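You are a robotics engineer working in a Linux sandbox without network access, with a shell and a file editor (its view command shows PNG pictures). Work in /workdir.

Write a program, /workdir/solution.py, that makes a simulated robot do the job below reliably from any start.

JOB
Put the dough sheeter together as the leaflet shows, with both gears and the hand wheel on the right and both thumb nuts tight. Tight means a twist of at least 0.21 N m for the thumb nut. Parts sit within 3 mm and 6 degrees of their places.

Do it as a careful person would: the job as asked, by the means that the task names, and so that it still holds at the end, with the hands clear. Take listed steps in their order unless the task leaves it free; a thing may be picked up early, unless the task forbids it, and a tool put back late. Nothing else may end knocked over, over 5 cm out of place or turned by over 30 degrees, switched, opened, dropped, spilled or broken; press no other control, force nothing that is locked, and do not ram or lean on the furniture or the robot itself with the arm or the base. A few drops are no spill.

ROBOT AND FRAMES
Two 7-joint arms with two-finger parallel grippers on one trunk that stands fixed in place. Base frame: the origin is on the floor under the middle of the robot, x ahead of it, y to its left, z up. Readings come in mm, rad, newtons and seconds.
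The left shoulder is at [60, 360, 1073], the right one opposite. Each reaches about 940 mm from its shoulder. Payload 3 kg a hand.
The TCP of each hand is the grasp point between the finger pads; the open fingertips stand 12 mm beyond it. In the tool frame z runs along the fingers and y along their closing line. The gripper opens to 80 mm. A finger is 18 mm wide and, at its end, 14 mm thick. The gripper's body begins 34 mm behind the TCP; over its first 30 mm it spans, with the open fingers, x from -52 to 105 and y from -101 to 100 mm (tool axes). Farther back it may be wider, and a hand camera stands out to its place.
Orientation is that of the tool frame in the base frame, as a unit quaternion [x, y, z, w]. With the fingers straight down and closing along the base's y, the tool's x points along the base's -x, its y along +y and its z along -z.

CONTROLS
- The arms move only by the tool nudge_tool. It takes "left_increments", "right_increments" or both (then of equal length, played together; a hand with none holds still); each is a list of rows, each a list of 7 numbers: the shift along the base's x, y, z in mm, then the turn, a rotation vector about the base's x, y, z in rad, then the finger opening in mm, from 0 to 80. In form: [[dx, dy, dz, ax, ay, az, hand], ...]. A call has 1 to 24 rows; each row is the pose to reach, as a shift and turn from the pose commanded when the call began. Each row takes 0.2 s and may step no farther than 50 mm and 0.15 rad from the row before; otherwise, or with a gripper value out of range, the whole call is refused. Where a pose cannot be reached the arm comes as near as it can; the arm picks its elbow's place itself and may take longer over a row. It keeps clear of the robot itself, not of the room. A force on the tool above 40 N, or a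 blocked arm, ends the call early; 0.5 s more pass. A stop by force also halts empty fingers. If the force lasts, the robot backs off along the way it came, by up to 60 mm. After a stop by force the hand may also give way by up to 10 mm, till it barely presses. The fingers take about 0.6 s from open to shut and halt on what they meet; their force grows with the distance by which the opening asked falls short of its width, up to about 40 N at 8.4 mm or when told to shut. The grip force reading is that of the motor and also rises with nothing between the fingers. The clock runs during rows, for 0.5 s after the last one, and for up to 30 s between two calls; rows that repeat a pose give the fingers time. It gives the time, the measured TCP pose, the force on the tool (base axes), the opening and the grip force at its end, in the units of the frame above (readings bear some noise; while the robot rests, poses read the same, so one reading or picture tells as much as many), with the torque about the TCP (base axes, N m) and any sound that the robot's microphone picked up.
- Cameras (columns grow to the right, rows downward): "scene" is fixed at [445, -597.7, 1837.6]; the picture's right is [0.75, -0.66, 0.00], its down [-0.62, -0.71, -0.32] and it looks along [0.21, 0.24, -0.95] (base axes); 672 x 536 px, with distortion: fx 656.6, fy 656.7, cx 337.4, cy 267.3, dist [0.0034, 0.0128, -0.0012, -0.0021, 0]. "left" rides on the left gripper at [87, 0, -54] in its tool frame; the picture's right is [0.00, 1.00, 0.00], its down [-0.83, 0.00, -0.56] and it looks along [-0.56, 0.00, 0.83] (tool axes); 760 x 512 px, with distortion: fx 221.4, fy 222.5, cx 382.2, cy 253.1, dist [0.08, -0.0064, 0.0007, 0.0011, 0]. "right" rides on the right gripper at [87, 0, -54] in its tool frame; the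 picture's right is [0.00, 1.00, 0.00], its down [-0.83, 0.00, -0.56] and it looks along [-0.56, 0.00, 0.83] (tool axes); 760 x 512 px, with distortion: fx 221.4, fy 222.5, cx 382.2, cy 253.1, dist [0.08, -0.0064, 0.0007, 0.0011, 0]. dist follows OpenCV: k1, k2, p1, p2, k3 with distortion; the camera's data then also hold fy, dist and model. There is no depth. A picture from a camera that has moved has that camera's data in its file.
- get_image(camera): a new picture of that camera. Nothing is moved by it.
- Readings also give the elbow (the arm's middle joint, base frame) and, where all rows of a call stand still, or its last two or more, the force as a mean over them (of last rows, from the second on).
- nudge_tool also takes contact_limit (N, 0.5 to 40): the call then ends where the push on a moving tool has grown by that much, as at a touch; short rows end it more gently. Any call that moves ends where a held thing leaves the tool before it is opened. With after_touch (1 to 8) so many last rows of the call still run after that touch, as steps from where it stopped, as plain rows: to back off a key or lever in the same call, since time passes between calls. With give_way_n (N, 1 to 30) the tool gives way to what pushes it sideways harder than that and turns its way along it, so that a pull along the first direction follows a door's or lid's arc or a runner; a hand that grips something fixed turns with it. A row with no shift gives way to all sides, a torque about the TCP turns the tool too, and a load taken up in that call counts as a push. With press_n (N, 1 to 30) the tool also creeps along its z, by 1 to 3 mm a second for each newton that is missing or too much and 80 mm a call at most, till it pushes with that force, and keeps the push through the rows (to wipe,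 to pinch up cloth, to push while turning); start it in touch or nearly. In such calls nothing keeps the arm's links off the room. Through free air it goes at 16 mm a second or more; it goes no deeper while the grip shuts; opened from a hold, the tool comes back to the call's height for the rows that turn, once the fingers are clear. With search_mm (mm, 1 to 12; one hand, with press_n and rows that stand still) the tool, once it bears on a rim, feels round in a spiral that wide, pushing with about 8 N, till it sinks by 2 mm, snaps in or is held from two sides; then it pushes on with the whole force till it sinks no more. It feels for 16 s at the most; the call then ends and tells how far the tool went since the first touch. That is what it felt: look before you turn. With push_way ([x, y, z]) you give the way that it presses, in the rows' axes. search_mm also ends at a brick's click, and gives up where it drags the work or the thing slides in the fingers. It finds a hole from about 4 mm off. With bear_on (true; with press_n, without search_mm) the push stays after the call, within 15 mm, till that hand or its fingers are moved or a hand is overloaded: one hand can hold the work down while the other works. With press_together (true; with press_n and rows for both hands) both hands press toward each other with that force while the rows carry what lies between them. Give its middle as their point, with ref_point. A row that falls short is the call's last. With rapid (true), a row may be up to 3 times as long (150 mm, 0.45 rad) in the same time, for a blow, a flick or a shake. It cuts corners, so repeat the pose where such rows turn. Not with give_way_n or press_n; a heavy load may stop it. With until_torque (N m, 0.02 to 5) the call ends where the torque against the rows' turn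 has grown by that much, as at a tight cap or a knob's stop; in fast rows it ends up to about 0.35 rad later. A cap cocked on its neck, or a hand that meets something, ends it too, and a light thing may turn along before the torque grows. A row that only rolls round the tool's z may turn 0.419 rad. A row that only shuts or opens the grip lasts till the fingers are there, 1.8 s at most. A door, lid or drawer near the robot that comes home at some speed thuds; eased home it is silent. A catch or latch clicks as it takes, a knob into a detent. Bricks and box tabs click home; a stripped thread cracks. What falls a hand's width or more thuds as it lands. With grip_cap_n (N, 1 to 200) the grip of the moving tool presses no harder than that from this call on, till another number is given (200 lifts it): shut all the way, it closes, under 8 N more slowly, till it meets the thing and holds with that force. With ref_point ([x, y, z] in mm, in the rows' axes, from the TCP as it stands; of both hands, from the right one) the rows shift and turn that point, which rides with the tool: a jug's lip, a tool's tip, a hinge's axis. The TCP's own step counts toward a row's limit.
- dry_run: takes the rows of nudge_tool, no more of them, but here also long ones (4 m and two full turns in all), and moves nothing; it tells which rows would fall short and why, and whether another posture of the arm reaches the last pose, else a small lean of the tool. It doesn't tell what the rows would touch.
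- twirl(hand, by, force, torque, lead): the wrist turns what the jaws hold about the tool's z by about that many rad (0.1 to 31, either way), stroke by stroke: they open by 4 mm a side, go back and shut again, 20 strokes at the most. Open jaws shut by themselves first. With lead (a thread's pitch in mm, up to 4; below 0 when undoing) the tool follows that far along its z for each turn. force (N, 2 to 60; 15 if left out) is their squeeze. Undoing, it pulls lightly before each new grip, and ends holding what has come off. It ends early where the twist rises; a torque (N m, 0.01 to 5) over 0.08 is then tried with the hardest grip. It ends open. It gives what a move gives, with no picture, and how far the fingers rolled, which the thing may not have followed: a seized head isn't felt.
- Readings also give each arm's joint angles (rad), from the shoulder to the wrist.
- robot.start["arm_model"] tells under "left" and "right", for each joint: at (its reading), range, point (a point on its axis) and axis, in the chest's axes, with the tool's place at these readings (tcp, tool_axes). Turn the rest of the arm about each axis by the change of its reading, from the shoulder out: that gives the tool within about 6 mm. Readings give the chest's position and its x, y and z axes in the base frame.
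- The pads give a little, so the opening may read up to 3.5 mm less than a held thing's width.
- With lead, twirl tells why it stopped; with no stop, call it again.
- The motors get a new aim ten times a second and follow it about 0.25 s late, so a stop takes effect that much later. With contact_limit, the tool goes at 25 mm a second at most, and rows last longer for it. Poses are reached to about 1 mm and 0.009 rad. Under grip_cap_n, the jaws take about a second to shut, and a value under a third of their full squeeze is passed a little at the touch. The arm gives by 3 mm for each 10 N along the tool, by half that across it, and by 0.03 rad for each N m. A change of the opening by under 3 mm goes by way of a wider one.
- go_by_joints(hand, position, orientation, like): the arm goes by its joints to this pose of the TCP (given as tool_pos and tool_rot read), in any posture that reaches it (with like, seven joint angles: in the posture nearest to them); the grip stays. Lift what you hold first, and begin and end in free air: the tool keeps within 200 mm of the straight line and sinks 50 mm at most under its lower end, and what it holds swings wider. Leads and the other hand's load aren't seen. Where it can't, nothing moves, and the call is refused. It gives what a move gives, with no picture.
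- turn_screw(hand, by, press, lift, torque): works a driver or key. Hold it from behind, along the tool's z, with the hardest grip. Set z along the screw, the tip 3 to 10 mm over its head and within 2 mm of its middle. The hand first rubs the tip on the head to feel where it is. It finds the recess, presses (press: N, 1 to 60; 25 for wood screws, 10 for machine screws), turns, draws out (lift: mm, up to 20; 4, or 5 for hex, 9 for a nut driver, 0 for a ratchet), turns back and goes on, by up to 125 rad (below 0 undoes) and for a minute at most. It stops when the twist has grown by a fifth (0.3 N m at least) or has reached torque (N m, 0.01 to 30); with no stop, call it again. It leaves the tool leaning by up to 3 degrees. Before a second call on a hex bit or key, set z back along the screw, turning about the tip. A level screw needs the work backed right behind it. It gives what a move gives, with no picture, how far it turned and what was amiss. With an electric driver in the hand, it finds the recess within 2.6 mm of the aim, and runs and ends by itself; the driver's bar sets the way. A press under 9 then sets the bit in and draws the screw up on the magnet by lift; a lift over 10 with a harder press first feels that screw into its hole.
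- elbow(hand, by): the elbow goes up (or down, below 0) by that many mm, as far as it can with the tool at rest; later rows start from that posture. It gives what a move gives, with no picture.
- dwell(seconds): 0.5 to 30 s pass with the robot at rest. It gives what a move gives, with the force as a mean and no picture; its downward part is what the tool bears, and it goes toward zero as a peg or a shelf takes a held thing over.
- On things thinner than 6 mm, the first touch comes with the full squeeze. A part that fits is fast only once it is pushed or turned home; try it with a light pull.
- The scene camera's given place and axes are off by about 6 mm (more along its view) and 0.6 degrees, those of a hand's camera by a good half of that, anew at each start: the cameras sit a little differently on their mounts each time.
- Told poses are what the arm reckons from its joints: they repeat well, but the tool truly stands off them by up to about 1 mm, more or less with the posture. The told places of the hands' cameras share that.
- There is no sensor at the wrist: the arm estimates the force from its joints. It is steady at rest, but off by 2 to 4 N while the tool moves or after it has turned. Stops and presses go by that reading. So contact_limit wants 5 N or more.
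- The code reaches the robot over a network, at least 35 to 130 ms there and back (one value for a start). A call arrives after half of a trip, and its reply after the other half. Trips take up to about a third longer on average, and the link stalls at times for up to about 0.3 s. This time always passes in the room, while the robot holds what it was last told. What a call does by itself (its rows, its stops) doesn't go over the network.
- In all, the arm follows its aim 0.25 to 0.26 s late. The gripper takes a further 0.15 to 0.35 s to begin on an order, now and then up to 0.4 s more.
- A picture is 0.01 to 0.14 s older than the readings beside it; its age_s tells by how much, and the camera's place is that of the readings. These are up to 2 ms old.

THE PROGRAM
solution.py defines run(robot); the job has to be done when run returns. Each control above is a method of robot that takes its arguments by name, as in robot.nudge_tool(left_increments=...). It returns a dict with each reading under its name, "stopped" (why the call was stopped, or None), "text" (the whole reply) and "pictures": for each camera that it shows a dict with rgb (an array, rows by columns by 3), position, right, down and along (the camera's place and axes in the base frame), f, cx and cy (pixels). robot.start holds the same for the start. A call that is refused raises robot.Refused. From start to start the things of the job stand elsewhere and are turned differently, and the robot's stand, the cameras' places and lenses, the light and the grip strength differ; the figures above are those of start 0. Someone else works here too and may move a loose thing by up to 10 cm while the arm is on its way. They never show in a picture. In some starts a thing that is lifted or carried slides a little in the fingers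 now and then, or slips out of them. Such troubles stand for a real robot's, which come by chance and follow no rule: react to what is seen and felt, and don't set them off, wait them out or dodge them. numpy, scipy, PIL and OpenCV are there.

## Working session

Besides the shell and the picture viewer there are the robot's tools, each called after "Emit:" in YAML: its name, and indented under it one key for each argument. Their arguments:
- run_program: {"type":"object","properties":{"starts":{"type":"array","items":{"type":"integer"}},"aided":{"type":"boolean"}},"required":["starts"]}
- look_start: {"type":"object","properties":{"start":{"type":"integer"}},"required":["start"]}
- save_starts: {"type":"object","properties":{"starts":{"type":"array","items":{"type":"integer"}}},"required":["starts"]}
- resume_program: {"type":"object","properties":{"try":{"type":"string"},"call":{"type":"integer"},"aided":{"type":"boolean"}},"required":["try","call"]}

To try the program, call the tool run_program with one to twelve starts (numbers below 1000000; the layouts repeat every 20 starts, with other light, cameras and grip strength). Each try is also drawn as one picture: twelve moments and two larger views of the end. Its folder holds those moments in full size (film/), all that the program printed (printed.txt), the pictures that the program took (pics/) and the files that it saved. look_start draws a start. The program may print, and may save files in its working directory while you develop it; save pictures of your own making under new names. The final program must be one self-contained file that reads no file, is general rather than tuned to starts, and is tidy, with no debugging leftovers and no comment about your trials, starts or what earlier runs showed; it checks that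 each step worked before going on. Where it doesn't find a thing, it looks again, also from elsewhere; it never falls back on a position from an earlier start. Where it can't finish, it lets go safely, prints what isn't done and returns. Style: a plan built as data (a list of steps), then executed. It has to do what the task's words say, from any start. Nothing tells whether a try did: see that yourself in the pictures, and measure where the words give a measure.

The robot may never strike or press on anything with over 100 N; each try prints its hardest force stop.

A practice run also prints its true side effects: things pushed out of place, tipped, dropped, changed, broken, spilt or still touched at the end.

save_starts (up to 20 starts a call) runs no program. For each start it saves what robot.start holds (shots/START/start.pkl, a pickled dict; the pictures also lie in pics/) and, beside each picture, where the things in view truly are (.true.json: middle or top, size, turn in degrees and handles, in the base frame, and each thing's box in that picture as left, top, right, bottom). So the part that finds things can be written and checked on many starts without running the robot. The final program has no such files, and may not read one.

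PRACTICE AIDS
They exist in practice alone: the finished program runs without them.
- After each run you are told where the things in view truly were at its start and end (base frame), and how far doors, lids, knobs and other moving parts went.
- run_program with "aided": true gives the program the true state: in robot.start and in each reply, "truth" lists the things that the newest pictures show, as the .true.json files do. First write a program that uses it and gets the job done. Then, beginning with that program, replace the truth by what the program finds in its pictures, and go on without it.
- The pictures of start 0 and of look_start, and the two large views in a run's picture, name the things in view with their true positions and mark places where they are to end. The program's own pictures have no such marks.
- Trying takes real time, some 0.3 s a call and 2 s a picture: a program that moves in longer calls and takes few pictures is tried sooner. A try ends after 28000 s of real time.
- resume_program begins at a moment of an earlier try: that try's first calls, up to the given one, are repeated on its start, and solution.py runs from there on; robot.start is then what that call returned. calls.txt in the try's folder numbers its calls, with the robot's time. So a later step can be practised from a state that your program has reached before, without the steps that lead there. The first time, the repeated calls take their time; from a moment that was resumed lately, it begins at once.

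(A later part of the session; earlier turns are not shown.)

```bash
cd /workdir && cat src/10_head.py src/20_shapes.py src/30_vision.py
```

```text
"""Puts the dough sheeter together as its leaflet shows.

Lengths are in mm. A pose is a 4 x 4 matrix. The frame's own x points to its right (the gear
side) and its y to its back, as seen from the feed plate.
"""
import itertools
from collections import namedtuple

import cv2
import numpy as np
from scipy.spatial import ConvexHull
from scipy.spatial.distance import cdist
from scipy.spatial.transform import Rotation


class Trouble(Exception):
    """A step did not go as it should."""


# ---------------------------------------------------------------- poses

def shift(x=0.0, y=0.0, z=0.0):
    pose = np.eye(4)
    pose[:3, 3] = x, y, z
    return pose


def spin(vector):
    pose = np.eye(4)
    pose[:3, :3] = cv2.Rodrigues(np.array(vector, float))[0]
    return pose


def turn(axis, degrees):
    return spin(np.eye(3)["xyz".index(axis)] * np.radians(degrees))


def inverse(pose):
    back = np.eye(4)
    back[:3, :3] = pose[:3, :3].T
    back[:3, 3] = -pose[:3, 3] @ pose[:3, :3]
    return back


def apply(pose, points):
    return np.asarray(points, float) @ pose[:3, :3].T + pose[:3, 3]


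def step_between(start, end):
    """Shift and rotation vector, in base axes, that lead from one pose to the other."""
    rotation = Rotation.from_matrix(end[:3, :3] @ start[:3, :3].T)
    return np.concatenate([end[:3, 3] - start[:3, 3], rotation.as_rotvec()])


def stepped(pose, step):
    moved = spin(step[3:]) @ pose
    moved[:3, 3] = pose[:3, 3] + step[:3]
    return moved


def length(vectors):
    return np.sqrt(np.sum(np.square(vectors), axis=-1))


def unit(vectors):
    return vectors / (length(vectors)[..., None] + 1e-12)


def gap(start, end):
    """Distance (mm) and angle (degrees) between two poses."""
    step = step_between(start, end)
    return length(step[:3]), np.degrees(length(step[3:]))


DOWN = turn("y", 180)


# ---------------------------------------------------------------- shapes

class Shape:
    """A rigid thing: convex solids that hide and collide, and the edges that a camera sees."""

    def __init__(self, name, tint, spacing):
        self.name, self.tint, self.spacing = name, tint, spacing
        self.solids, self.rods = [], []
        self.points, self.tangents, self.skin = (np.zeros((0, 3)),) * 3
        self.lies = [np.eye(4)]
        self.yaws = range(0, 180, 12)
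        self.twins = [np.eye(4), turn("z", 180)]

    def solid(self, corners, tint=None):
        corners = np.array(corners, float)
        hull = ConvexHull(corners)
        self.solids.append((corners, np.unique(hull.equations.round(4), axis=0), tint or self.tint))
        pitch, skin = 1.5 * self.spacing, [corners]
        for a, b, c in corners[hull.simplices]:
            shares = np.linspace(0, 1, int(max(length(b - a), length(c - b)) / pitch) + 2)
            u, v = (grid.reshape(-1, 1) for grid in np.meshgrid(shares, shares))
            skin.append(a + u * (b - a + v * (c - b)))
        skin = np.concatenate(skin)
        spread = np.unique((skin / pitch).round(), axis=0, return_index=True)[1]
        self.skin = np.concatenate([self.skin, corners, skin[spread]])
        self.middle = (self.skin.min(0) + self.skin.max(0)) / 2
        self.half = self.skin.max(0) - self.middle
        self.radius = length(self.skin - self.middle).max()

    def shares(self, extent):
        count = max(1, int(extent / self.spacing))
        return (np.arange(count)[:, None] + 0.5) / count

    def edge(self, points, tangents):
        self.points = np.concatenate([self.points, points])
        self.tangents = np.concatenate([self.tangents, np.broadcast_to(tangents, points.shape)])

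    def path(self, *corners):
        corners = np.array(corners, float)
        for a, b in zip(corners, corners[1:]):
            self.edge(a + self.shares(length(b - a)) * (b - a), unit(b - a))

    def ring(self, centre, axis, radius, first=0, sweep=360):
        u, v = np.roll(np.eye(3), -axis, 0)[1:]
        arc = np.radians(sweep) * max(radius, 4 * self.spacing)
        angles = np.radians(first + sweep * self.shares(arc))
        cos, sin = np.cos(angles), np.sin(angles)
        self.edge(centre + radius * (cos * u + sin * v), cos * v - sin * u)

    def block(self, xs, ys, zs):
        self.solid(list(itertools.product(xs, ys, zs)))

    def box(self, xs, ys, zs):
        self.block(xs, ys, zs)
        rim = [(xs[i], ys[j]) for i, j in ((0, 0), (1, 0), (1, 1), (0, 1), (0, 0))]
        for z in zs:
            self.path(*[(x, y, z) for x, y in rim])
        for x, y in rim[1:]:
            self.path((x, y, zs[0]), (x, y, zs[1]))

    def rod(self, foot, axis, extent, radius, rims=(0, 1), tint=None):
        along, u, v = np.roll(np.eye(3), -axis, 0)
        ends = np.array([foot, foot + along * extent])
        angles = np.linspace(0, 2 * np.pi, 20, endpoint=False)[:, None]
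        self.solid(np.concatenate(ends[:, None] + radius * (np.cos(angles) * u + np.sin(angles) * v)), tint)
        self.rods.append((foot + self.shares(extent) * extent * along, along, radius))
        for end in rims:
            self.ring(ends[end], axis, radius)

    def outline(self, eye):
        """Points and tangents of all edges, with the sides of round parts as the eye sees them."""
        points, tangents = [self.points], [self.tangents]
        for centres, along, radius in self.rods:
            toward = eye - centres[0] - along * ((eye - centres[0]) @ along)
            cos = min(radius / length(toward), 1)
            aside = np.sqrt(1 - cos ** 2) * np.cross(along, unit(toward))
            points += [centres + radius * (cos * unit(toward) + side * aside) for side in BOTH]
            tangents.append(np.tile(along, (2 * len(centres), 1)))
        return np.concatenate(points), np.concatenate(tangents)

    def hides(self, points, eye, swell=-0.2):
        """Which points lie behind the shape for this eye."""
        hidden = np.zeros(len(points), bool)
        near = length(np.cross(unit(points - eye), self.middle - eye)) < self.radius + 2
        for _, planes, _ in self.solids if near.any() else ():
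            start = points[near] @ planes[:, :3].T + planes[:, 3] - swell
            rise = (eye - points[near]) @ planes[:, :3].T + 1e-9
            crossing = -start / rise
            enters = np.where(rise < 0, crossing, 0).max(1, initial=0)
            hidden[near] |= enters < np.where(rise >= 0, crossing, 1).min(1, initial=1)
        return hidden

    def distance(self, points, ample):
        """How near the nearest point comes, up to what is ample; below 0 where it is inside."""
        points = points[(abs(points - self.middle) < self.half + ample).all(1)]
        if not len(points):
            return ample
        return min(ample, *((planes[:, :3] @ points.T + planes[:, 3:]).max(0).min() for _, planes, _ in self.solids))


BOTH, AMPLE = (-1, 1), 20.0
WALL_X, SLOT_Y, STUD_Y, PIN_Y, FEED_Y = 90, 35, 7, 63, -45
BASE_TOP, SLOT_FOOT, FEED_TOP, POST_TOP, STUD_TOP = 15.5, 49.5, 82.5, 131, 161


def frame_shape():
    shape = Shape("sheeter frame", "red", 4)
    shape.yaws = range(0, 360, 10)
    shape.box((-112.5, 112.5), (-84.4, 84.4), (0, BASE_TOP))
    for side in BOTH:
        faces = [side * WALL_X - 6.7, side * WALL_X + 6.7]
        for end in BOTH:
            profile = [(SLOT_Y + end * y, z) for y, z in (
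                (45.7, BASE_TOP), (41.85, POST_TOP - 0.2), (14.5, POST_TOP - 0.2), (12.75, POST_TOP - 3.5),
                (12.75, SLOT_FOOT), (12.75, BASE_TOP))]
            shape.solid([(x, y, z) for x in faces for y, z in profile])
            for y, z in profile[:5]:
                shape.path(*[(x, y, z) for x in faces])
            for x in faces:
                shape.path((x, SLOT_Y, BASE_TOP), *[(x, y, z) for y, z in profile[:5]], (x, SLOT_Y, SLOT_FOOT))
        shape.block(faces, (SLOT_Y - 14, SLOT_Y + 14), (BASE_TOP, SLOT_FOOT))
        shape.box((side * 45.5, side * 58.5), (-72.3, -17.7), (BASE_TOP, FEED_TOP))
        shape.block((-70, 70), (SLOT_Y + side * 31, SLOT_Y + side * 34), (BASE_TOP, BASE_TOP + 5))
        shape.rod((side * WALL_X, STUD_Y, POST_TOP), 2, 29.5, 4, (0,), "steel")
        shape.rod((side * WALL_X, PIN_Y, POST_TOP), 2, 10, 4, (0,), "steel")
        shape.rod((side * WALL_X, PIN_Y, POST_TOP + 13), 2, 1, 2.4, (), "steel")
        shape.rod((side * 52, FEED_Y, FEED_TOP), 2, 6, 4, (0,), "steel")
        shape.rod((side * 52, FEED_Y, FEED_TOP + 10.4), 2, 1, 2.1, (), "steel")
    return shape


def bearing_shape(tint, height, seat_below, seat_above):
    shape = Shape(tint + " bearing", tint, 1.6)
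    seat = 6.35
    shape.block((-11.45, 11.45), (-12, 12), (seat * seat_below, height - seat * seat_above))
    for side in BOTH:
        shape.block((-11.45, 11.45), (side * seat, side * 12), (0, height))
        for z, notched, first in ((0.1, seat_below, 0), (height - 0.2, seat_above, 180)):
            rim = [(0, 12), (7.65, 12), (7.65, 17.85), (11.45, 17.85), (11.45, seat * notched)]
            if notched:
                shape.ring((side * 11.45, 0, z), 0, seat, first, 180)
            for end in BOTH:
                shape.path(*[(side * x, end * y, z) for x, y in rim + [(0, seat)] * notched])
        for end in BOTH:
            shape.block((side * 7.65, side * 11.45), (end * 11, end * 17.85), (0, height))
            for x, y in rim[1:4]:
                shape.path((side * x, end * y, 0), (side * x, end * y, height))
    return shape


def roller_shape(name, with_wheel):
    shape = Shape(name, "steel", 3)
    shape.yaws = range(0, 360, 6)
    shape.twins = [turn("x", roll) for roll in (0, 15, -15)]
    shape.lies = [shift(z=46), shift(z=27) @ turn("y", -5.2) if with_wheel else shift(z=20.3)]
    shape.rod((-76.8, 0, 0), 0, 153.6, 20)
    shape.rod((-105, 0, 0), 0, 28.2, 6, (0,))
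    shape.rod((76.8, 0, 0), 0, 29, 6, ())
    shape.rod((105.8, 0, 0), 0, 9.4, 20.3, tint="brass")
    if with_wheel:
        shape.rod((122, 0, 0), 0, 9, 37.8, tint="black")
        shape.solid(shape.solids[-1][0] + (31, 0, 0))
        shape.solids.pop()
    return shape


def tray_shape():
    shape = Shape("flour tray", "steel", 3)
    shape.block((-73, 73), (-27, 27), (0, 2))
    for side in BOTH:
        shape.block((side * 73, side * 74.6), (-27, 27), (0, 19.8))
        shape.block((-73, 73), (side * 27, side * 28.6), (0, 19.8))
        shape.path((side * 74.6, -23, 19.8), (side * 74.6, 23, 19.8))
        shape.path((-69, side * 28.6, 19.8), (69, side * 28.6, 19.8))
    return shape


def bar_shape():
    shape = Shape("cap bar", "steel", 2)
    shape.box((-10.9, 10.9), (-41.9, 41.9), (0, 9.9))
    for end in BOTH:
        shape.ring((0, end * 28, 9.9), 2, 4.65)
    return shape


def nut_shape():
    shape = Shape("thumb nut", "brass", 1.5)
    shape.yaws = [0]
    shape.twins = [turn("z", yaw) for yaw in range(0, 360, 30)]
    shape.rod((0, 0, 4), 2, 9.8, 14.7)
    shape.ring((0, 0, 13.8), 2, 4.65)
    return shape


def plate_shape():
    shape = Shape("feed plate", "steel", 3)
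    shape.yaws = range(0, 180, 6)
    shape.block((-76, 76), (-52, 52), (0, 3.5))
    for side in BOTH:
        shape.box((side * 73, side * 75.9), (-52, 52), (3.5, 19.9))
        shape.path((-73, side * 52, 3.5), (73, side * 52, 3.5))
        shape.ring((side * 52, 0, 3.5), 2, 4.55)
    return shape


def leaflet_shape():
    shape = Shape("leaflet", "paper", 8)
    shape.yaws = range(-120, -59, 3)
    corners = [(-210, 146, 265), (-210, 0, 1), (210, 0, 1), (210, 146, 265)]
    shape.solid(corners + [(x, y + 3, z - 1) for x, y, z in corners])
    shape.path(*corners)
    return shape


def bag_shape():
    shape = Shape("semolina bag", "yellow", 7)
    shape.box((-48, 48), (-35, 35), (0, 150))
    return shape


def rest_shape():
    shape = Shape("roller rest", "wood", 6)
    shape.box((-100, 100), (-75, 75), (0, 6))
    for side in BOTH:
        shape.box((side * 84, side * 96), (-62, 62), (6, 40))
    return shape


def finger_shape():
    """One finger in the tool's axes, with its pad at y = 0."""
    shape = Shape("finger", "black", 6)
    shape.block((-9, 9), (0, 14), (-6, 12))
    shape.solid([(x, y, z) for x in (-11, 11)
                 for y, z in ((7, -4), (15, -4), (27, -22), (27, -36), (9, -36))])
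    return shape


def palm_shape():
    shape = Shape("palm", "white", 12)
    shape.block((-20, 20), (-102, 102), (-75, -33))
    return shape


def wrist_shape():
    """What lies behind and beside the palm: plug, camera, its strut and the last link."""
    shape = Shape("wrist", "white", 12)
    shape.solid([(side * x, end * 102, z) for side in BOTH for end in BOTH for x, z in ((20, -65), (28, -97))])
    shape.block((-53, -20), (-18, 18), (-80, -45.5))
    shape.solid([(x, side * 14, z) for side in BOTH for x, z in ((75, -60), (93, -49), (110, -73), (93, -85))])
    shape.block((20, 85), (-14, 14), (-97, -68))
    shape.rod((0, 0, -260), 2, 163, 46)
    return shape


FRAME, TRAY, BAR, NUT, PLATE = frame_shape(), tray_shape(), bar_shape(), nut_shape(), plate_shape()
BRASS = bearing_shape("brass", 18, False, True)
WHITE = bearing_shape("white", 41, True, True)
BLACK = bearing_shape("black", 21, True, False)
WHEEL_ROLLER, PLAIN_ROLLER = roller_shape("wheel roller", True), roller_shape("plain roller", False)
LEAFLET, FINGER, PALM, WRIST = leaflet_shape(), finger_shape(), palm_shape(), wrist_shape()
BAG, REST = bag_shape(), rest_shape()
SMALL = (BRASS, WHITE, BLACK, BAR, NUT)


class Thing:
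    """A shape at a pose. The score tells how well the pictures bear it out."""

    def __init__(self, shape, pose, score=0.0):
        self.shape, self.pose, self.score = shape, pose, score

    def skin(self):
        return apply(self.pose, self.shape.skin)

    def hides(self, points, eye, swell):
        back = inverse(self.pose)
        return self.shape.hides(apply(back, points), apply(back, eye), swell)

    def centre(self):
        return apply(self.pose, self.shape.middle)

    def moved(self, motion):
        return Thing(self.shape, motion @ self.pose, self.score)

    def distance(self, other):
        """The gap to another thing, up to AMPLE; below 0 where they overlap."""
        if length(self.centre() - other.centre()) > self.shape.radius + other.shape.radius + AMPLE:
            return AMPLE
        return min(one.shape.distance(apply(inverse(one.pose) @ two.pose, two.shape.skin), AMPLE)
                   for one, two in ((self, other), (other, self)))


def gripper(tool, opening):
    fingers = [Thing(FINGER, tool @ turn("z", yaw) @ shift(y=opening / 2)) for yaw in (0, 180)]
    return fingers + [Thing(PALM, tool)]


# ---------------------------------------------------------------- pictures

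TABLE_Z, TABLE_DEPTH, TABLE_WIDTH = 740.0, 675.0, 1080.0
Table = namedtuple("Table", "front back right left")
MOUNT = np.array([[0, -0.8271, -0.5621, 86.9], [1, 0, 0, 0], [0, -0.5621, 0.8271, -53.3], [0, 0, 0, 1]])


def ramp(values, none, full):
    return np.clip((values - none) / (full - none), 0, 1)


def sample(image, pixels, method=cv2.INTER_LINEAR):
    pixels = np.clip(pixels, -99, 9999).astype(np.float32)
    return cv2.remap(image, pixels[..., 0], pixels[..., 1], method, borderMode=cv2.BORDER_REPLICATE)


def table_grid(xs, ys, z=TABLE_Z):
    return np.stack(np.meshgrid(xs, ys, [z], indexing="ij"), -1)[:, :, 0]


class Picture:
    """An image with its camera. That of a hand knows where the fingers block the view."""

    def __init__(self, data, opening=None):
        self.rgb = np.asarray(data["rgb"])
        self.focal = np.array([data["f"], data.get("fy", data["f"])])
        self.centre = np.array([data["cx"], data["cy"]])
        self.lens = np.array(data.get("dist", np.zeros(5)), float)
        self.told = shift(*data["position"])
        self.told[:3, :3] = Rotation.from_matrix(
            np.column_stack([data["right"], data["down"], data["along"]])).as_matrix()
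        self.tool = self.told @ inverse(MOUNT)
        self.gripper = [] if opening is None else gripper(self.tool, opening)
        tone = np.sqrt(self.rgb.astype(np.float32) + 4) * 16
        self.tone = cv2.GaussianBlur(tone, (0, 0), 0.8)
        self.grain = max(1.5, float(np.median(length(np.diff(self.tone[::4], axis=1)))))
        across, down = (cv2.Sobel(self.tone, cv2.CV_32F, *order, scale=1 / 8) for order in ((1, 0), (0, 1)))
        self.slopes = cv2.GaussianBlur(
            np.dstack([(a * b).sum(2) for a, b in ((across, across), (across, down), (down, down))]), (0, 0), 0.7)
        self.correct(np.eye(4))

    def correct(self, offset):
        """Puts the camera where it truly sits, given its offset from the told pose."""
        self.pose = self.told @ offset
        self.eye = self.pose[:3, 3]

    def project(self, points, pose=None):
        pose = self.pose if pose is None else pose
        local = (points - pose[:3, 3]) @ pose[:3, :3]
        depth = np.maximum(local[..., 2], length(local[..., :2]) / 2.5 + 1e-6)
        x, y = local[..., 0] / depth, local[..., 1] / depth
        k1, k2, p1, p2, k3 = self.lens
        r2 = x * x + y * y
        gain = 1 + r2 * (k1 + r2 * (k2 + r2 * k3)) + 2 * (p1 * y + p2 * x)
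        return np.stack([x * gain + p2 * r2, y * gain + p1 * r2], -1) * self.focal + self.centre

    def shows(self, points, blockers=()):
        pixels = self.project(points)
        seen = ((pixels > 3) & (pixels < np.array(self.rgb.shape[1::-1]) - 4)).all(-1)
        for blocker in [*self.gripper, *blockers]:
            seen[seen] = ~blocker.hides(points[seen], self.eye, 1.0 if blocker in self.gripper else -0.2)
        return seen

    def support(self, points, normals):
        """From 0 to 1: how clearly an edge with that normal runs through each point."""
        xx, xy, yy = np.moveaxis(sample(self.slopes, self.project(points)), -1, 0)
        square = xx * normals[:, 0] ** 2 + 2 * xy * normals[:, 0] * normals[:, 1] + yy * normals[:, 1] ** 2
        return ramp(np.sqrt(abs(square)) - np.sqrt(abs(xx + yy - square)), 0.4 * self.grain, 3 + self.grain)

    def colours(self):
        """Per pixel: log red/green, log green/blue and log green."""
        logs = np.log(cv2.GaussianBlur(self.rgb.astype(np.float32), (0, 0), 0.9) + 4)
        return np.dstack([logs[..., 0] - logs[..., 1], logs[..., 1] - logs[..., 2], logs[..., 1]])

    def open_view(self):
        """1 at the pixels that show the room, 0 at the hand and the picture's rim."""
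        view = np.zeros(self.rgb.shape[:2], np.uint8)
        view[1:-1, 1:-1] = 1
        for finger in self.gripper[:2]:
            for corners, _, _ in FINGER.solids:
                pixels = self.project(apply(finger.pose, corners)).astype(np.int32)
                cv2.fillConvexPoly(view, cv2.convexHull(pixels), 0)
                cv2.polylines(view, [cv2.convexHull(pixels)], True, 0, 14)
            view[430:] = 0
        return view

    def colours_at(self, points):
        """The colours seen toward a grid of points, and which of those are in view."""
        pixels = self.project(points)
        return sample(self.colours(), pixels), sample(self.open_view(), pixels, cv2.INTER_NEAREST) > 0


def wood_colour(colours):
    """The colour of the table top among colours that mostly are of it."""
    wood = np.array([0.26, 0.44, 4.5])
    for spread in (0.15, 0.1, 0.07, 0.07):
        alike = (abs(colours - wood) < (spread, 1.3 * spread, 1.0)).all(-1)
        if alike.sum() > 50:
            wood = np.median(colours[alike], 0)
    return wood


def find_table(pictures):
    """The rectangle of the table's size that holds the most wood."""
    pitch = 5
    xs, ys = np.arange(100, 1300, pitch), np.arange(-1000, 800, pitch)
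    grid = table_grid(xs, ys)
    ahead = (abs(grid[..., 0] - 620) < 200) & (abs(grid[..., 1]) < 400)
    votes = np.zeros(grid.shape[:2], np.float32)
    for picture in pictures:
        colours, seen = picture.colours_at(grid)
        colours = colours - wood_colour(colours[seen & ahead])
        wooden = (abs(colours[..., 0] - 0.01) < 0.055) & (abs(colours[..., 1] - 0.03) < 0.13)
        votes += seen * np.where(wooden & (colours[..., 2] > -0.6), 1.0, -0.5)
    window = np.ones((int(TABLE_DEPTH / pitch), int(TABLE_WIDTH / pitch)), np.float32)
    column, row = cv2.minMaxLoc(cv2.matchTemplate(votes, window, cv2.TM_CCORR))[3]
    return Table(xs[row], xs[row] + TABLE_DEPTH, ys[column], ys[column] + TABLE_WIDTH)
```

```bash
cd /workdir && cat src/34_fit.py src/40_arm.py
```

```text
# ---------------------------------------------------------------- fitting shapes to pictures

def spans(x=0, y=0, z=0, about_x=0, about_y=0, about_z=0):
    """How far a pose may be off, given in mm and degrees."""
    return np.array([x, y, z, *np.radians([about_x, about_y, about_z])], float)


def motion(basis, step):
    return basis @ stepped(np.eye(4), step) @ inverse(basis)


def edges_in_view(thing, picture, blockers):
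    """The edge points that the picture shows, their normals in it, and their weights."""
    points, tangents = thing.shape.outline(apply(inverse(thing.pose), picture.eye))
    points, tangents = apply(thing.pose, points), tangents @ thing.pose[:3, :3].T
    seen = picture.shows(points, [thing, *blockers])
    points, tangents = points[seen], tangents[seen]
    along = picture.project(points + tangents) - picture.project(points)
    return points, unit(along)[:, ::-1] * (-1, 1), np.minimum(length(along) * thing.shape.spacing / 2.5, 1)


def edge_score(thing, pictures, blockers):
    """The share of the edges in view that the pictures bear out."""
    found, sought = 0.0, 5.0
    for picture in pictures:
        points, normals, weights = edges_in_view(thing, picture, blockers)
        if len(points):
            found += picture.support(points[None], normals)[0] @ weights
            sought += weights.sum()
    return found / sought


def search(thing, pictures, blockers, basis, span):
    """The best pose on a grid round the given one."""
    pitch = 2 * min(length(picture.eye - thing.centre()) / picture.focal[0] for picture in pictures)
    counts = np.ceil(span / pitch * np.repeat([1, thing.shape.radius], 3)).astype(int)
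    steps = np.array(list(itertools.product(*(np.linspace(-s, s, 2 * n + 1) for s, n in zip(span, counts)))))
    rotations = basis[:3, :3] @ Rotation.from_rotvec(steps[:, 3:]).as_matrix()
    scores = np.full(len(steps), 1e-6)
    for picture in pictures:
        edges = edges_in_view(thing, picture, blockers)
        points, normals, weights = (values[::len(values) // 120 + 1] for values in edges)
        local = apply(inverse(basis), points)
        for first in range(0, len(steps) * bool(len(points)), 1000):
            batch = slice(first, first + 1000)
            moved = local @ rotations[batch].transpose(0, 2, 1) + apply(basis, steps[batch, None, :3])
            scores[batch] += picture.support(moved, normals) @ weights
    scores *= 1 - 0.04 * length(steps / (span + 1e-9))
    return thing.moved(motion(basis, steps[scores.argmax()]))


def match_edges(thing, picture, blockers, reach):
    """Per edge point: pixels to the edge in the picture, their change per mm, and a weight."""
    points, normals, weights = edges_in_view(thing, picture, blockers)
    if not len(points):
        return points, weights, points, weights
    pixels, offsets = picture.project(points), np.arange(-reach - 1.5, reach + 1.6, 0.5)
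    across = pixels[:, None] + offsets[:, None] * normals[:, None]
    profiles = sum(sample(picture.tone, across + aside * normals[:, None, ::-1] * (1, -1), cv2.INTER_CUBIC)
                   for aside in (-1.2, 0, 1.2)) / 3
    slope = length(profiles[:, 2:] - profiles[:, :-2])
    before, here, after = slope[:, :-2], slope[:, 1:-1], slope[:, 2:]
    merit = ((here > before) & (here >= after)) * here * np.exp(-(offsets[2:-2] / reach) ** 2)
    best = np.arange(len(points)), merit.argmax(1)
    bend = np.minimum(before[best] - 2 * here[best] + after[best], -1e-3)
    misses = offsets[2:-2][best[1]] + np.clip(0.25 * (before[best] - after[best]) / bend, -0.5, 0.5)
    rates = np.column_stack([((picture.project(points + 0.1 * axis) - pixels) * normals).sum(1) / 0.1
                             for axis in np.eye(3)])
    return points, misses, rates, weights * (merit[best] > 0) * ramp(here[best], picture.grain, 8 + picture.grain)


def levers(points, rates, basis):
    """How the misses change with the six motions in the axes of the basis."""
    rates = rates @ basis[:3, :3]
    return np.hstack([rates, np.cross(apply(inverse(basis), points), rates)])


def robust_step(slopes, misses, weights, reach, so_far):
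    """Least squares that disregards stray matches; the unknowns count in their usual errors."""
    step = np.zeros(len(so_far))
    for _ in range(8):
        weighted = slopes.T * weights / (1 + (3 * (misses - slopes @ step) / reach) ** 2) ** 2
        step = np.linalg.solve(weighted @ slopes + np.eye(len(step)), weighted @ misses - so_far)
    return step


def refine(thing, pictures, blockers, basis, span):
    """Draws the thing onto the edges next to its own."""
    total, fitted = np.zeros(6), thing
    for reach in (3, 2, 1.5):
        matches = [match_edges(fitted, picture, blockers, reach) for picture in pictures]
        points, misses, rates, weights = map(np.concatenate, zip(*matches))
        total += robust_step(levers(points, rates, basis) * span, misses, weights, reach, total)
        fitted = thing.moved(motion(basis, total * span))
    fitted.score = edge_score(fitted, pictures, blockers)
    return fitted


def fit_standing(thing, pictures, blockers, distance, angle):
    """Fits a thing that stands on the table and may be off by so many mm and degrees."""
    span = spans(distance, distance, about_z=angle * (len(thing.shape.yaws) > 1))
    thing = search(thing, pictures, blockers, shift(*thing.centre()), span)
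    return refine(thing, pictures, blockers, shift(*thing.centre()), span)


def calibrate(frame, pictures):
    """How a hand's camera sits off its told pose, from views of the frame from several sides."""
    span = np.concatenate([spans(10, 10, 0.3, about_z=3), spans(4, 4, 4, 0.7, 0.7, 0.7)])
    slopes, misses, weights = [], [], []
    for picture in pictures:
        picture.correct(np.eye(4))
        seen = fit_standing(frame, [picture], [], 14, 3)
        for _ in range(3):
            seen = refine(seen, [picture], [], shift(*seen.centre()), spans(5, 5, 5, 1, 1, 2))
        points, _, rates, weight = match_edges(seen, picture, [], 1.5)
        expected = apply(frame.pose @ inverse(seen.pose), points)
        slopes.append(np.hstack([levers(points, rates, frame.pose), -levers(points, rates, picture.pose)]))
        misses.append(((points - expected) * rates).sum(1))
        weights.append(weight)
    step = span * robust_step(np.concatenate(slopes) * span, np.concatenate(misses), np.concatenate(weights),
                              12, np.zeros(12))
    return stepped(np.eye(4), step[6:]), frame.moved(motion(frame.pose, step[:6] * (1, 1, 0, 1, 1, 1)))


# ---------------------------------------------------------------- arms

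class Linkage:
    """Kinematics of one arm, solved for the posture with the elbow up."""

    def __init__(self, start, side):
        model = start["arm_model"][side]
        chest = shift(*start["chest position"])
        chest[:3, :3] = np.array(start["chest axes"]).T
        self.at = np.array(model["at"])
        self.low, self.high = np.array(model["range"]).T
        self.low[3] = 0.6
        self.points = apply(chest, model["point"])
        self.axes = unit(np.array(model["axis"]) @ chest[:3, :3].T)
        tool = shift(*model["tcp"])
        tool[:3, :3] = Rotation.from_matrix(np.array(model["tool_axes"]).T).as_matrix()
        self.tool = chest @ tool
        self.shoulder = self.points[0]

    def forward(self, angles):
        """The tool's pose, and a point and the axis of every joint."""
        rotation, offset = np.eye(3), np.zeros(3)
        points, axes = np.empty((7, 3)), np.empty((7, 3))
        for i, change in enumerate(angles - self.at):
            points[i], axes[i] = rotation @ self.points[i] + offset, rotation @ self.axes[i]
            rotation = rotation @ cv2.Rodrigues(self.axes[i] * change)[0]
            offset = points[i] - rotation @ self.points[i]
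        pose = shift(*offset)
        pose[:3, :3] = rotation
        return pose @ self.tool, points, axes

    def first_guess(self, pose):
        reach = apply(pose, (0, 0, -207)) - self.shoulder
        bearing = np.arctan2(reach[1], reach[0])
        heading = np.arctan2(-pose[0, 1], pose[1, 1])
        out = np.clip((length(reach[:2]) - 300) / 500, 0, 1)
        return np.array([bearing * self.axes[0, 2], 1.1 * out - 0.2, 0, 2.9 - 1.7 * out, 0, 0.5 + 0.6 * out,
                         (bearing - heading) * (self.axes[6] @ self.tool[:3, 2])])

    def spans(self, pose):
        return 200 < length(apply(pose, (0, 0, -207)) - self.shoulder) < 805

    def solve(self, pose, guess=None, margin=0.06):
        """Joint angles that reach the pose with room to every stop, or None."""
        if not self.spans(pose):
            return None
        angles = self.first_guess(pose) if guess is None else np.array(guess)
        angles[2] = 0
        free, scale = [0, 1, 3, 4, 5, 6], np.array([1, 1, 1, 300, 300, 300])
        for _ in range(25):
            tool, points, axes = self.forward(angles)
            error = step_between(tool, pose) * scale
            if length(error) < 0.1:
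                middle = (self.low[6] + self.high[6]) / 2
                angles[6] = (angles[6] - middle + np.pi) % (2 * np.pi) + middle - np.pi
                inside = (angles > self.low + margin).all() and (angles < self.high - margin).all()
                return angles if inside and abs(angles[4]) < 1.5 else None
            slopes = (np.hstack([np.cross(axes, tool[:3, 3] - points), axes]) * scale)[free]
            change = np.linalg.solve(slopes @ slopes.T + 30 * np.eye(6), slopes @ error)
            angles[free] += change * min(1, 0.4 / abs(change).max())
        return None

    def balls(self, angles):
        """Centres of balls of BALL_RADIUS that cover the arm, and such that cover the hand."""
        tool, points, axes = self.forward(angles)
        elbow, wrist, inward = points[3], points[5], -np.sign(self.shoulder[1]) * axes[5]
        forearm = [elbow + share * (wrist - elbow) + aside * inward
                   for share, aside in ((0, -55), (0, 55), (0.3, 0), (0.5, 20), (0.75, 70), (1, 80), (1, 0))]
        return (np.array([(self.shoulder + elbow) / 2, *forearm, apply(tool, (0, 0, -195))]),
                apply(tool, [(0, -55, -60), (0, 55, -60), (60, 0, -60), (0, 0, -30), (0, 0, -130)]))


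BALL_RADIUS = 52
ROW_SHIFT, ROW_TURN, ROWS_PER_CALL = 45, 7.5, 22
TOUCH = 7


def rows_needed(start, end, stride=ROW_SHIFT):
    distance, angle = gap(start, end)
    return max(distance / stride, angle / ROW_TURN)


def eased(rows):
    """Shares of a way that begins and ends gently, no step being longer than one of so many."""
    shares = np.linspace(0, 1, int(1.5 * rows) + 2)[1:]
    return shares ** 2 * (3 - 2 * shares)


def straight(start, end):
    return [stepped(start, share * step_between(start, end)) for share in eased(rows_needed(start, end))]


class Arm:
    """One arm: what it was told, what it reports and what it holds."""

    def __init__(self, robot, side):
        self.robot, self.side = robot, side
        self.linkage = Linkage(robot.start, side)
        self.camera_offset = np.eye(4)
        self.load = None
        self.note(robot.start)
        self.aim, self.grip = self.pose, 80.0

    def note(self, reply):
        self.pose = shift(*reply[self.side + "_tool_pos"])
        self.pose[:3, :3] = Rotation.from_quat(reply[self.side + "_tool_rot"]).as_matrix()
        self.angles = np.array(reply[self.side + "_joint angles"])
        self.opening = reply[self.side + "_opening"]
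        self.twist = -np.array(reply[self.side + "_ft_torque"]) @ self.pose[:3, 2]
        return reply

    def follow(self, poses, **options):
        """Moves through the poses. Returns why it stopped early, or None."""
        for first in range(0, len(poses), ROWS_PER_CALL):
            batch = poses[first:first + ROWS_PER_CALL]
            rows = [step_between(self.aim, pose).tolist() + [float(self.grip)] for pose in batch]
            stopped = self.note(self.robot.nudge_tool(**{self.side + "_increments": rows}, **options))["stopped"]
            self.aim = self.pose if stopped else batch[-1]
            if stopped:
                return stopped
        return None

    def go(self, poses):
        stopped = self.follow(poses)
        if stopped or gap(self.pose, self.aim)[0] > 10:
            self.aim = self.pose
            raise Trouble(f"the {self.side} arm did not get through: {stopped}")

    def feel(self, *corners, limit=TOUCH):
        """Creeps along straight lines and stops at a touch. Returns why it stopped, or None."""
        poses = []
        for start, end in zip((self.aim, *corners), corners):
            shares = np.linspace(0, 1, int(rows_needed(start, end, 8)) + 2)[1:]
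            poses += [stepped(start, share * step_between(start, end)) for share in shares]
        return self.follow(poses, contact_limit=limit)

        self.grip = min(opening, 80.0)
        self.follow([self.aim] * 3)

    def roll(self, angle, stride=0.4, **options):
        """Turns the hand about its own axis by so many rad. Returns why it stopped early, or None."""
        start, shares = self.aim, np.linspace(0, 1, int(abs(angle) / stride) + 2)[1:]
        for first in range(0, len(shares), 7):
            stopped = self.follow([start @ spin((0, 0, share * angle)) for share in shares[first:first + 7]], **options)
            if stopped:
                return stopped
        return None

    def roll_angle(self):
        """How far the hand is rolled from the middle of its range."""
        linkage = self.linkage
        return (self.angles[6] - (linkage.low[6] + linkage.high[6]) / 2) * (linkage.axes[6] @ linkage.tool[:3, 2])

    def take_posture(self, pose, angles):
        self.note(self.robot.go_by_joints(
            hand=self.side, position=pose[:3, 3].tolist(), like=angles.tolist(),
            orientation=Rotation.from_matrix(pose[:3, :3]).as_quat().tolist()))
        self.aim = self.pose

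    def look(self):
        picture = Picture(self.robot.get_image(camera=self.side)["pictures"][self.side], self.opening)
        picture.correct(self.camera_offset)
        self.aim = picture.tool
        return picture
```

```bash
cd /workdir && cat src/50_room.py src/60_plan.py
```

```text
# ---------------------------------------------------------------- free space

def slab(name, xs, ys, top):
    shape = Shape(name, "wood", 400)
    shape.block(xs, ys, (0, top))
    return Thing(shape, np.eye(4))


def hand(tool, opening, load=None):
    return gripper(tool, opening) + [Thing(WRIST, tool)] + ([load.moved(tool)] if load else [])


def lowest(things):
    return min(thing.skin()[:, 2].min() for thing in things)


def raised(tool, load, floor=TABLE_Z + STUD_TOP + 20):
    """The pose straight above at which hand and load pass over all that is on the table."""
    return shift(z=max(0, floor - lowest(hand(tool, 80, load)))) @ tool


def folded(angles, share):
    """The posture with the hand drawn that much toward the shoulder."""
    angles = angles.copy()
    angles[[1, 3, 5]] += share * (np.array([-0.4, 2.65, 0.9]) - angles[[1, 3, 5]])
    return angles


class Room:
    """The table with what stands on and beside it, and the two arms."""

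    def __init__(self, arms, table):
        self.arms, self.things = arms, []
        self.set_table(table)

    def set_table(self, table):
        self.table = table
        beside = (table.front - 25, table.back + 200)
        self.furniture = [slab("wall", (-600, table.back), (table.right - 300, table.right - 20), 2000),
                          slab("cabinet", beside, (table.left + 10, table.left + 500), 940),
                          slab("hutch", beside, (table.left + 55, table.left + 500), 2000)]
        self.parked = {arm: arm.linkage.solve(self.parking(arm)) for arm in self.arms}

    def all(self, *shapes):
        return [thing for thing in self.things if thing.shape in shapes]

    def others(self, *known):
        return [thing for thing in self.things if thing not in known]

    def other_arm(self, arm):
        return self.arms[1 - self.arms.index(arm)]

    def space(self, movers, *ignored):
        """The least gap between the movers and all else."""
        return min(mover.distance(thing) for mover in movers for thing in self.others(*ignored) + self.furniture)

    def has_room(self, arm, angles, other_angles, apart):
        """Whether the arm in this posture keeps clear of the room and of the other arm."""
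        balls, knuckles = arm.linkage.balls(angles)
        other = np.concatenate(self.other_arm(arm).linkage.balls(other_angles))
        least = BALL_RADIUS + 3
        near = [thing for thing in self.things if length(balls - thing.centre()).min() < thing.shape.radius + least]
        return (all(piece.shape.distance(balls, least) >= least for piece in self.furniture)
                and all(cdist(balls, thing.skin()).min() >= least for thing in near)
                and cdist(np.concatenate([balls, knuckles]), other).min() > 2 * BALL_RADIUS + apart)

    def reaches(self, arm, tool, load=None):
        """Whether the arm can come straight down to this pose while the other one is parked."""
        angles, rise = None, raised(tool, load)[2, 3] - tool[2, 3]
        for share in (0, 0.33, 0.66, 1):
            angles = arm.linkage.solve(shift(z=share * rise) @ tool, angles)
            if angles is None or not self.has_room(arm, angles, self.parked[self.other_arm(arm)], 55):
                return False
        return True

    def sweep(self, arm, first, last):
        """The poses by which the joints turn evenly from one posture to the other, if that way is free."""
        def pose_at(share):
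            return arm.linkage.forward(first + share * (last - first))[0]

        marks = [pose_at(share) for share in np.linspace(0, 1, 9)]
        shares = eased(8 * max(map(rows_needed, marks, marks[1:])))
        poses = [pose_at(share) for share in shares]
        for share, tool in zip(shares, poses):
            if 0.05 < share < 0.95 and not (
                    self.space(hand(tool, arm.opening, arm.load)) > 6
                    and self.has_room(arm, first + share * (last - first), self.other_arm(arm).angles, 25)):
                return None
        return poses

    def travel(self, arm, goal):
        """Takes the hand up, across and down to the goal."""
        if gap(arm.aim, goal)[1] < 3 and length((goal - arm.aim)[:2, 3]) < 12:
            return arm.go(straight(arm.aim, goal))
        for extra, drawn_in in itertools.product((0, 50, 110, 170), (0, 0.4, 1)):
            floor = TABLE_Z + STUD_TOP + 20 + extra
            up, over = raised(arm.aim, arm.load, floor), raised(goal, arm.load, floor)
            first, last = arm.linkage.solve(up, margin=-0.1), arm.linkage.solve(over, margin=0.02)
            if first is None or last is None:
                continue
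            stations = [first, folded(first, drawn_in), folded(last, drawn_in), last] if drawn_in else [first, last]
            legs = [self.sweep(arm, *ends) for ends in zip(stations, stations[1:])]
            if all(legs):
                if gap(arm.aim, up)[0] > 1:
                    arm.go(straight(arm.aim, up))
                if abs(arm.angles - first).max() > 0.3:
                    arm.take_posture(up, first)
                arm.go(sum(legs, []))
                if abs(arm.angles - last).max() > 0.15:
                    arm.take_posture(over, last)
                return arm.go(straight(arm.aim, goal))
        raise Trouble(f"there is no free way for the {arm.side} arm")

    def parking(self, arm):
        x, y, _ = arm.linkage.shoulder
        return shift(x + 280, np.clip(1.2 * y, self.table.right + 130, self.table.left - 90), 1180) @ DOWN

    def park(self, arm):
        if max(gap(arm.aim, self.parking(arm))) > 15:
            self.travel(arm, self.parking(arm))

    def bring(self, arm, goal):
        self.park(self.other_arm(arm))
        self.travel(arm, goal)


# ---------------------------------------------------------------- the plan

Grasp = namedtuple("Grasp", "pose width cost")
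Handling = namedtuple("Handling", "grasps spare_grasps looks entry slide")
Step = namedtuple("Step", "name shape place")
Move = namedtuple("Move", "cost arm part grasp goal slide")

SLIGHT, STEEP, MIDDLE = (0, 15, -15, 30), (0, 15, -15, 30, -30, 45), [(0, 0, 0)]


def grasps(spots, tips, jaws, leans):
    """Tool poses in a part's axes.

    Spots are (x, y, cost) and jaws are (yaw, width, cost), where yaw 0 closes along y. Tips is
    the height of the fingertips. A lean above 0 lifts the camera.
    """
    return [Grasp(shift(x, y, tips + 12 * np.cos(np.radians(lean)) + 9 * abs(np.sin(np.radians(lean))))
                  @ turn("z", yaw + flip) @ DOWN @ turn("y", lean), width, spot_cost + jaw_cost + abs(lean) / 2)
            for x, y, spot_cost in spots for yaw, width, jaw_cost in jaws for flip in (0, 180) for lean in leans]


def bearing_handling(tips, entry, slide):
    flat, skewed = [(90, 23, 0)], [(15, 41, 30), (33, 43, 25), (50, 41, 30), (70, 32, 20)]
    jaws = flat + [(0, 36, 10)] + [(side * yaw, width, cost) for side in BOTH for yaw, width, cost in skewed]
    return Handling(grasps(MIDDLE, tips, flat, SLIGHT), grasps(MIDDLE, tips, jaws, STEEP), [entry + 8], entry, slide)


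def roller_handling(balance, looks):
    def around(offsets):
        return [Grasp(turn("x", roll) @ shift(x) @ turn("z", flip) @ DOWN @ turn("y", lean) @ shift(z=-2.5), 40,
                      abs(x - balance) + (lean + abs(roll)) / 2)
                for x in offsets for flip in (0, 180) for lean in (0, 8, 16) for roll in (0, 20, -20)]
    return Handling(around((0, 8, 17, 26)), around([balance]), looks, 20, 0)


def lip_spots(*offsets):
    return [(side * 74.5, y, abs(y)) for side in BOTH for y in offsets]


HANDLING = {
    TRAY: Handling(grasps([(x, 0, 0) for x in (-7, 7)], 7, [(0, 58, 0)], [15]),
                   grasps([(x, 0, abs(x) / 2) for x in (0, 25, -25)], 5, [(0, 58, 0)], STEEP)
                   + grasps([(side * 73.8, 0, 30) for side in BOTH], 5, [(90, 2, 0)], STEEP), [125, 45], 5, 4),
    BRASS: bearing_handling(7, POST_TOP - SLOT_FOOT, 52),
    WHITE: bearing_handling(28, POST_TOP - SLOT_FOOT - 18, 20),
    BLACK: bearing_handling(11, POST_TOP - SLOT_FOOT - 59, 14),
    WHEEL_ROLLER: roller_handling(15, [92, 32]),
    PLAIN_ROLLER: roller_handling(5, [50]),
    BAR: Handling(grasps(MIDDLE, 2, [(90, 22, 0)], SLIGHT),
                  grasps([(0, y, abs(y) / 2) for y in (0, 25, -25)], 2, [(90, 22, 0), (60, 38, 30), (120, 38, 30)],
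                         STEEP), [37], 30, 2),
    NUT: Handling(grasps(MIDDLE, 3, [(yaw, 30, 0) for yaw in range(0, 180, 30)], [0]),
                  grasps(MIDDLE, 2, [(yaw, 30, 0) for yaw in range(0, 180, 30)], STEEP), [27], 20, 0),
    PLATE: Handling(grasps(lip_spots(0, 10, -10, 20, -20), 6, [(90, 3, 0)], SLIGHT),
                    grasps(lip_spots(0, 20, -20), 6, [(90, 3, 0)], STEEP), [22], 12, 0),
}

PLAN = [
    Step("flour tray", TRAY, (0, SLOT_Y, BASE_TOP)),
    Step("left brass bearing", BRASS, (-WALL_X, SLOT_Y, SLOT_FOOT)),
    Step("right brass bearing", BRASS, (WALL_X, SLOT_Y, SLOT_FOOT)),
    Step("wheel roller", WHEEL_ROLLER, (0, SLOT_Y, SLOT_FOOT + 18)),
    Step("left white bearing", WHITE, (-WALL_X, SLOT_Y, SLOT_FOOT + 18)),
    Step("right white bearing", WHITE, (WALL_X, SLOT_Y, SLOT_FOOT + 18)),
    Step("plain roller", PLAIN_ROLLER, (0, SLOT_Y, SLOT_FOOT + 59)),
    Step("left black bearing", BLACK, (-WALL_X, SLOT_Y, SLOT_FOOT + 59)),
    Step("right black bearing", BLACK, (WALL_X, SLOT_Y, SLOT_FOOT + 59)),
    Step("left cap bar", BAR, (-WALL_X, SLOT_Y, POST_TOP)),
    Step("right cap bar", BAR, (WALL_X, SLOT_Y, POST_TOP)),
    Step("left thumb nut", NUT, (-WALL_X, STUD_Y, POST_TOP + 10)),
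    Step("right thumb nut", NUT, (WALL_X, STUD_Y, POST_TOP + 10)),
    Step("feed plate", PLATE, (0, FEED_Y, FEED_TOP)),
]

PICK_PLAY, RELEASE_PLAY = 12, 7


def by_cost(moves):
    return sorted(moves, key=lambda move: move.cost)


def can_grasp(room, arm, part, pose, grasp, margin):
    """Whether the arm could take the part like this if it stood at that pose."""
    tool = pose @ grasp.pose
    movers = hand(tool, grasp.width + PICK_PLAY)
    return (arm.linkage.spans(tool) and lowest(movers[2:]) > TABLE_Z + 6 and room.space(movers, part) > margin
            and room.reaches(arm, tool, Thing(part.shape, inverse(grasp.pose))))


def ways_to_lift(room, part, margins=(6, 3, 1)):
    """A few moves that get the part off the table, with as much room round the hand as there is."""
    moves = by_cost(Move(grasp.cost, arm, part, grasp, None, None)
                    for grasp in HANDLING[part.shape].spare_grasps for arm in room.arms)
    for margin in margins:
        fine = (move for move in moves if can_grasp(room, move.arm, part, part.pose, move.grasp, margin))
        lifts = list(itertools.islice(fine, 6))
        if lifts:
            return lifts
    return []


def ways_to_fit(room, step):
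    """The moves by which a part could come to its place, wherever it is now."""
    handling, frame, moves = HANDLING[step.shape], room.all(FRAME)[0], []
    for grasp, twin in itertools.product(handling.grasps, step.shape.twins):
        goal = shift(*step.place) @ twin
        for slide in range(0, handling.slide + 1, 2):
            tool = frame.pose @ shift(z=slide) @ goal @ grasp.pose
            space = room.space(hand(tool, grasp.width + RELEASE_PLAY))
            if space > 1.4:
                moves += [Move(grasp.cost + slide + 3 * max(0, 4 - space), arm, None, grasp, goal, slide)
                          for arm in room.arms if room.reaches(arm, tool, Thing(step.shape, inverse(grasp.pose)))]
                break
    return by_cost(moves)


def direct_move(room, parts, fits):
    moves = [fit._replace(part=part, cost=fit.cost + gap(fit.arm.aim, part.pose)[0] / 50)
             for fit in fits for part in parts]
    return next((move for move in by_cost(moves)
                 if can_grasp(room, move.arm, move.part, move.part.pose, move.grasp, 3)), None)


def free_poses(room, part, arms, margin):
    """Poses on the table with room for the part, in reach of the arms, the nearest first."""
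    table = room.table
    spots = table_grid(np.arange(table.front + 50, table.front + 440, 25),
                       np.arange(table.right + 120, table.left - 100, 25)).reshape(-1, 3)
    for arm in arms:
        spots = spots[abs(length((spots - arm.linkage.shoulder)[:, :2]) - 550) < 250]
    for spot in spots[length(spots - part.centre()).argsort()]:
        for yaw in range(0, 180, 20):
            there = Thing(part.shape, shift(*spot) @ turn("z", yaw) @ part.shape.lies[-1])
            if there.skin()[:, 0].min() > table.front + 15 and room.space([there], part) >= margin:
                yield from (there.pose, shift(*spot) @ turn("z", yaw + 180) @ part.shape.lies[-1])


def relay_move(room, lifts, fits):
    """One of the lifts, to a spot on the table from where the part can be fitted."""
    part = lifts[0].part
    for margin in (AMPLE, 8):
        for pose in free_poses(room, part, {lifts[0].arm, fits[0].arm}, margin):
            if any(can_grasp(room, fit.arm, part, pose, fit.grasp, 0.6 * margin) for fit in fits[:4]):
                for lift in lifts:
                    if can_grasp(room, lift.arm, part, pose, lift.grasp, 0.4 * margin):
                        return lift._replace(goal=pose)
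    return None


def aside_move(room, part, shunned):
    """A move that takes the part to a free spot well away from some points."""
    for lift in ways_to_lift(room, part)[:2]:
        for pose in free_poses(room, part, [lift.arm], AMPLE):
            if (length(np.array(shunned)[:, :2] - pose[:2, 3]).min() > 160
                    and can_grasp(room, lift.arm, part, pose, lift.grasp, 12)):
                return lift._replace(goal=pose)
    return None


def next_move(room, step, loose):
    """The move that fits a part, else one that sets it down handier, else one that clears its way."""
    parts, fits = [part for part in loose if part.shape is step.shape], ways_to_fit(room, step)
    if not fits:
        raise Trouble("no arm can get to its place")
    between = (parts[0].centre() + room.all(FRAME)[0].centre()) / 2
    blockers = sorted((part for part in loose if part.shape in SMALL and part is not parts[0]),
                      key=lambda part: length(part.centre() - between))
    emptier = Room(room.arms, room.table)
    for count in range(len(blockers[:5]) + 1):
        emptier.things = room.others(*blockers[:count])
        parts = [part for part in parts if part in emptier.things]
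        lifts = filter(None, (ways_to_lift(emptier, part) for part in parts))
        relays = filter(None, (relay_move(emptier, ways, fits) for ways in lifts))
        move = direct_move(emptier, parts, fits) or next(relays, None)
        if move and count:
            needed = move.goal if move.slide is None else move.part.pose
            move = aside_move(room, blockers[count - 1], [move.part.centre(), needed[:3, 3]])
        if move:
            return move
    raise Trouble("no arm can take hold of it")
```

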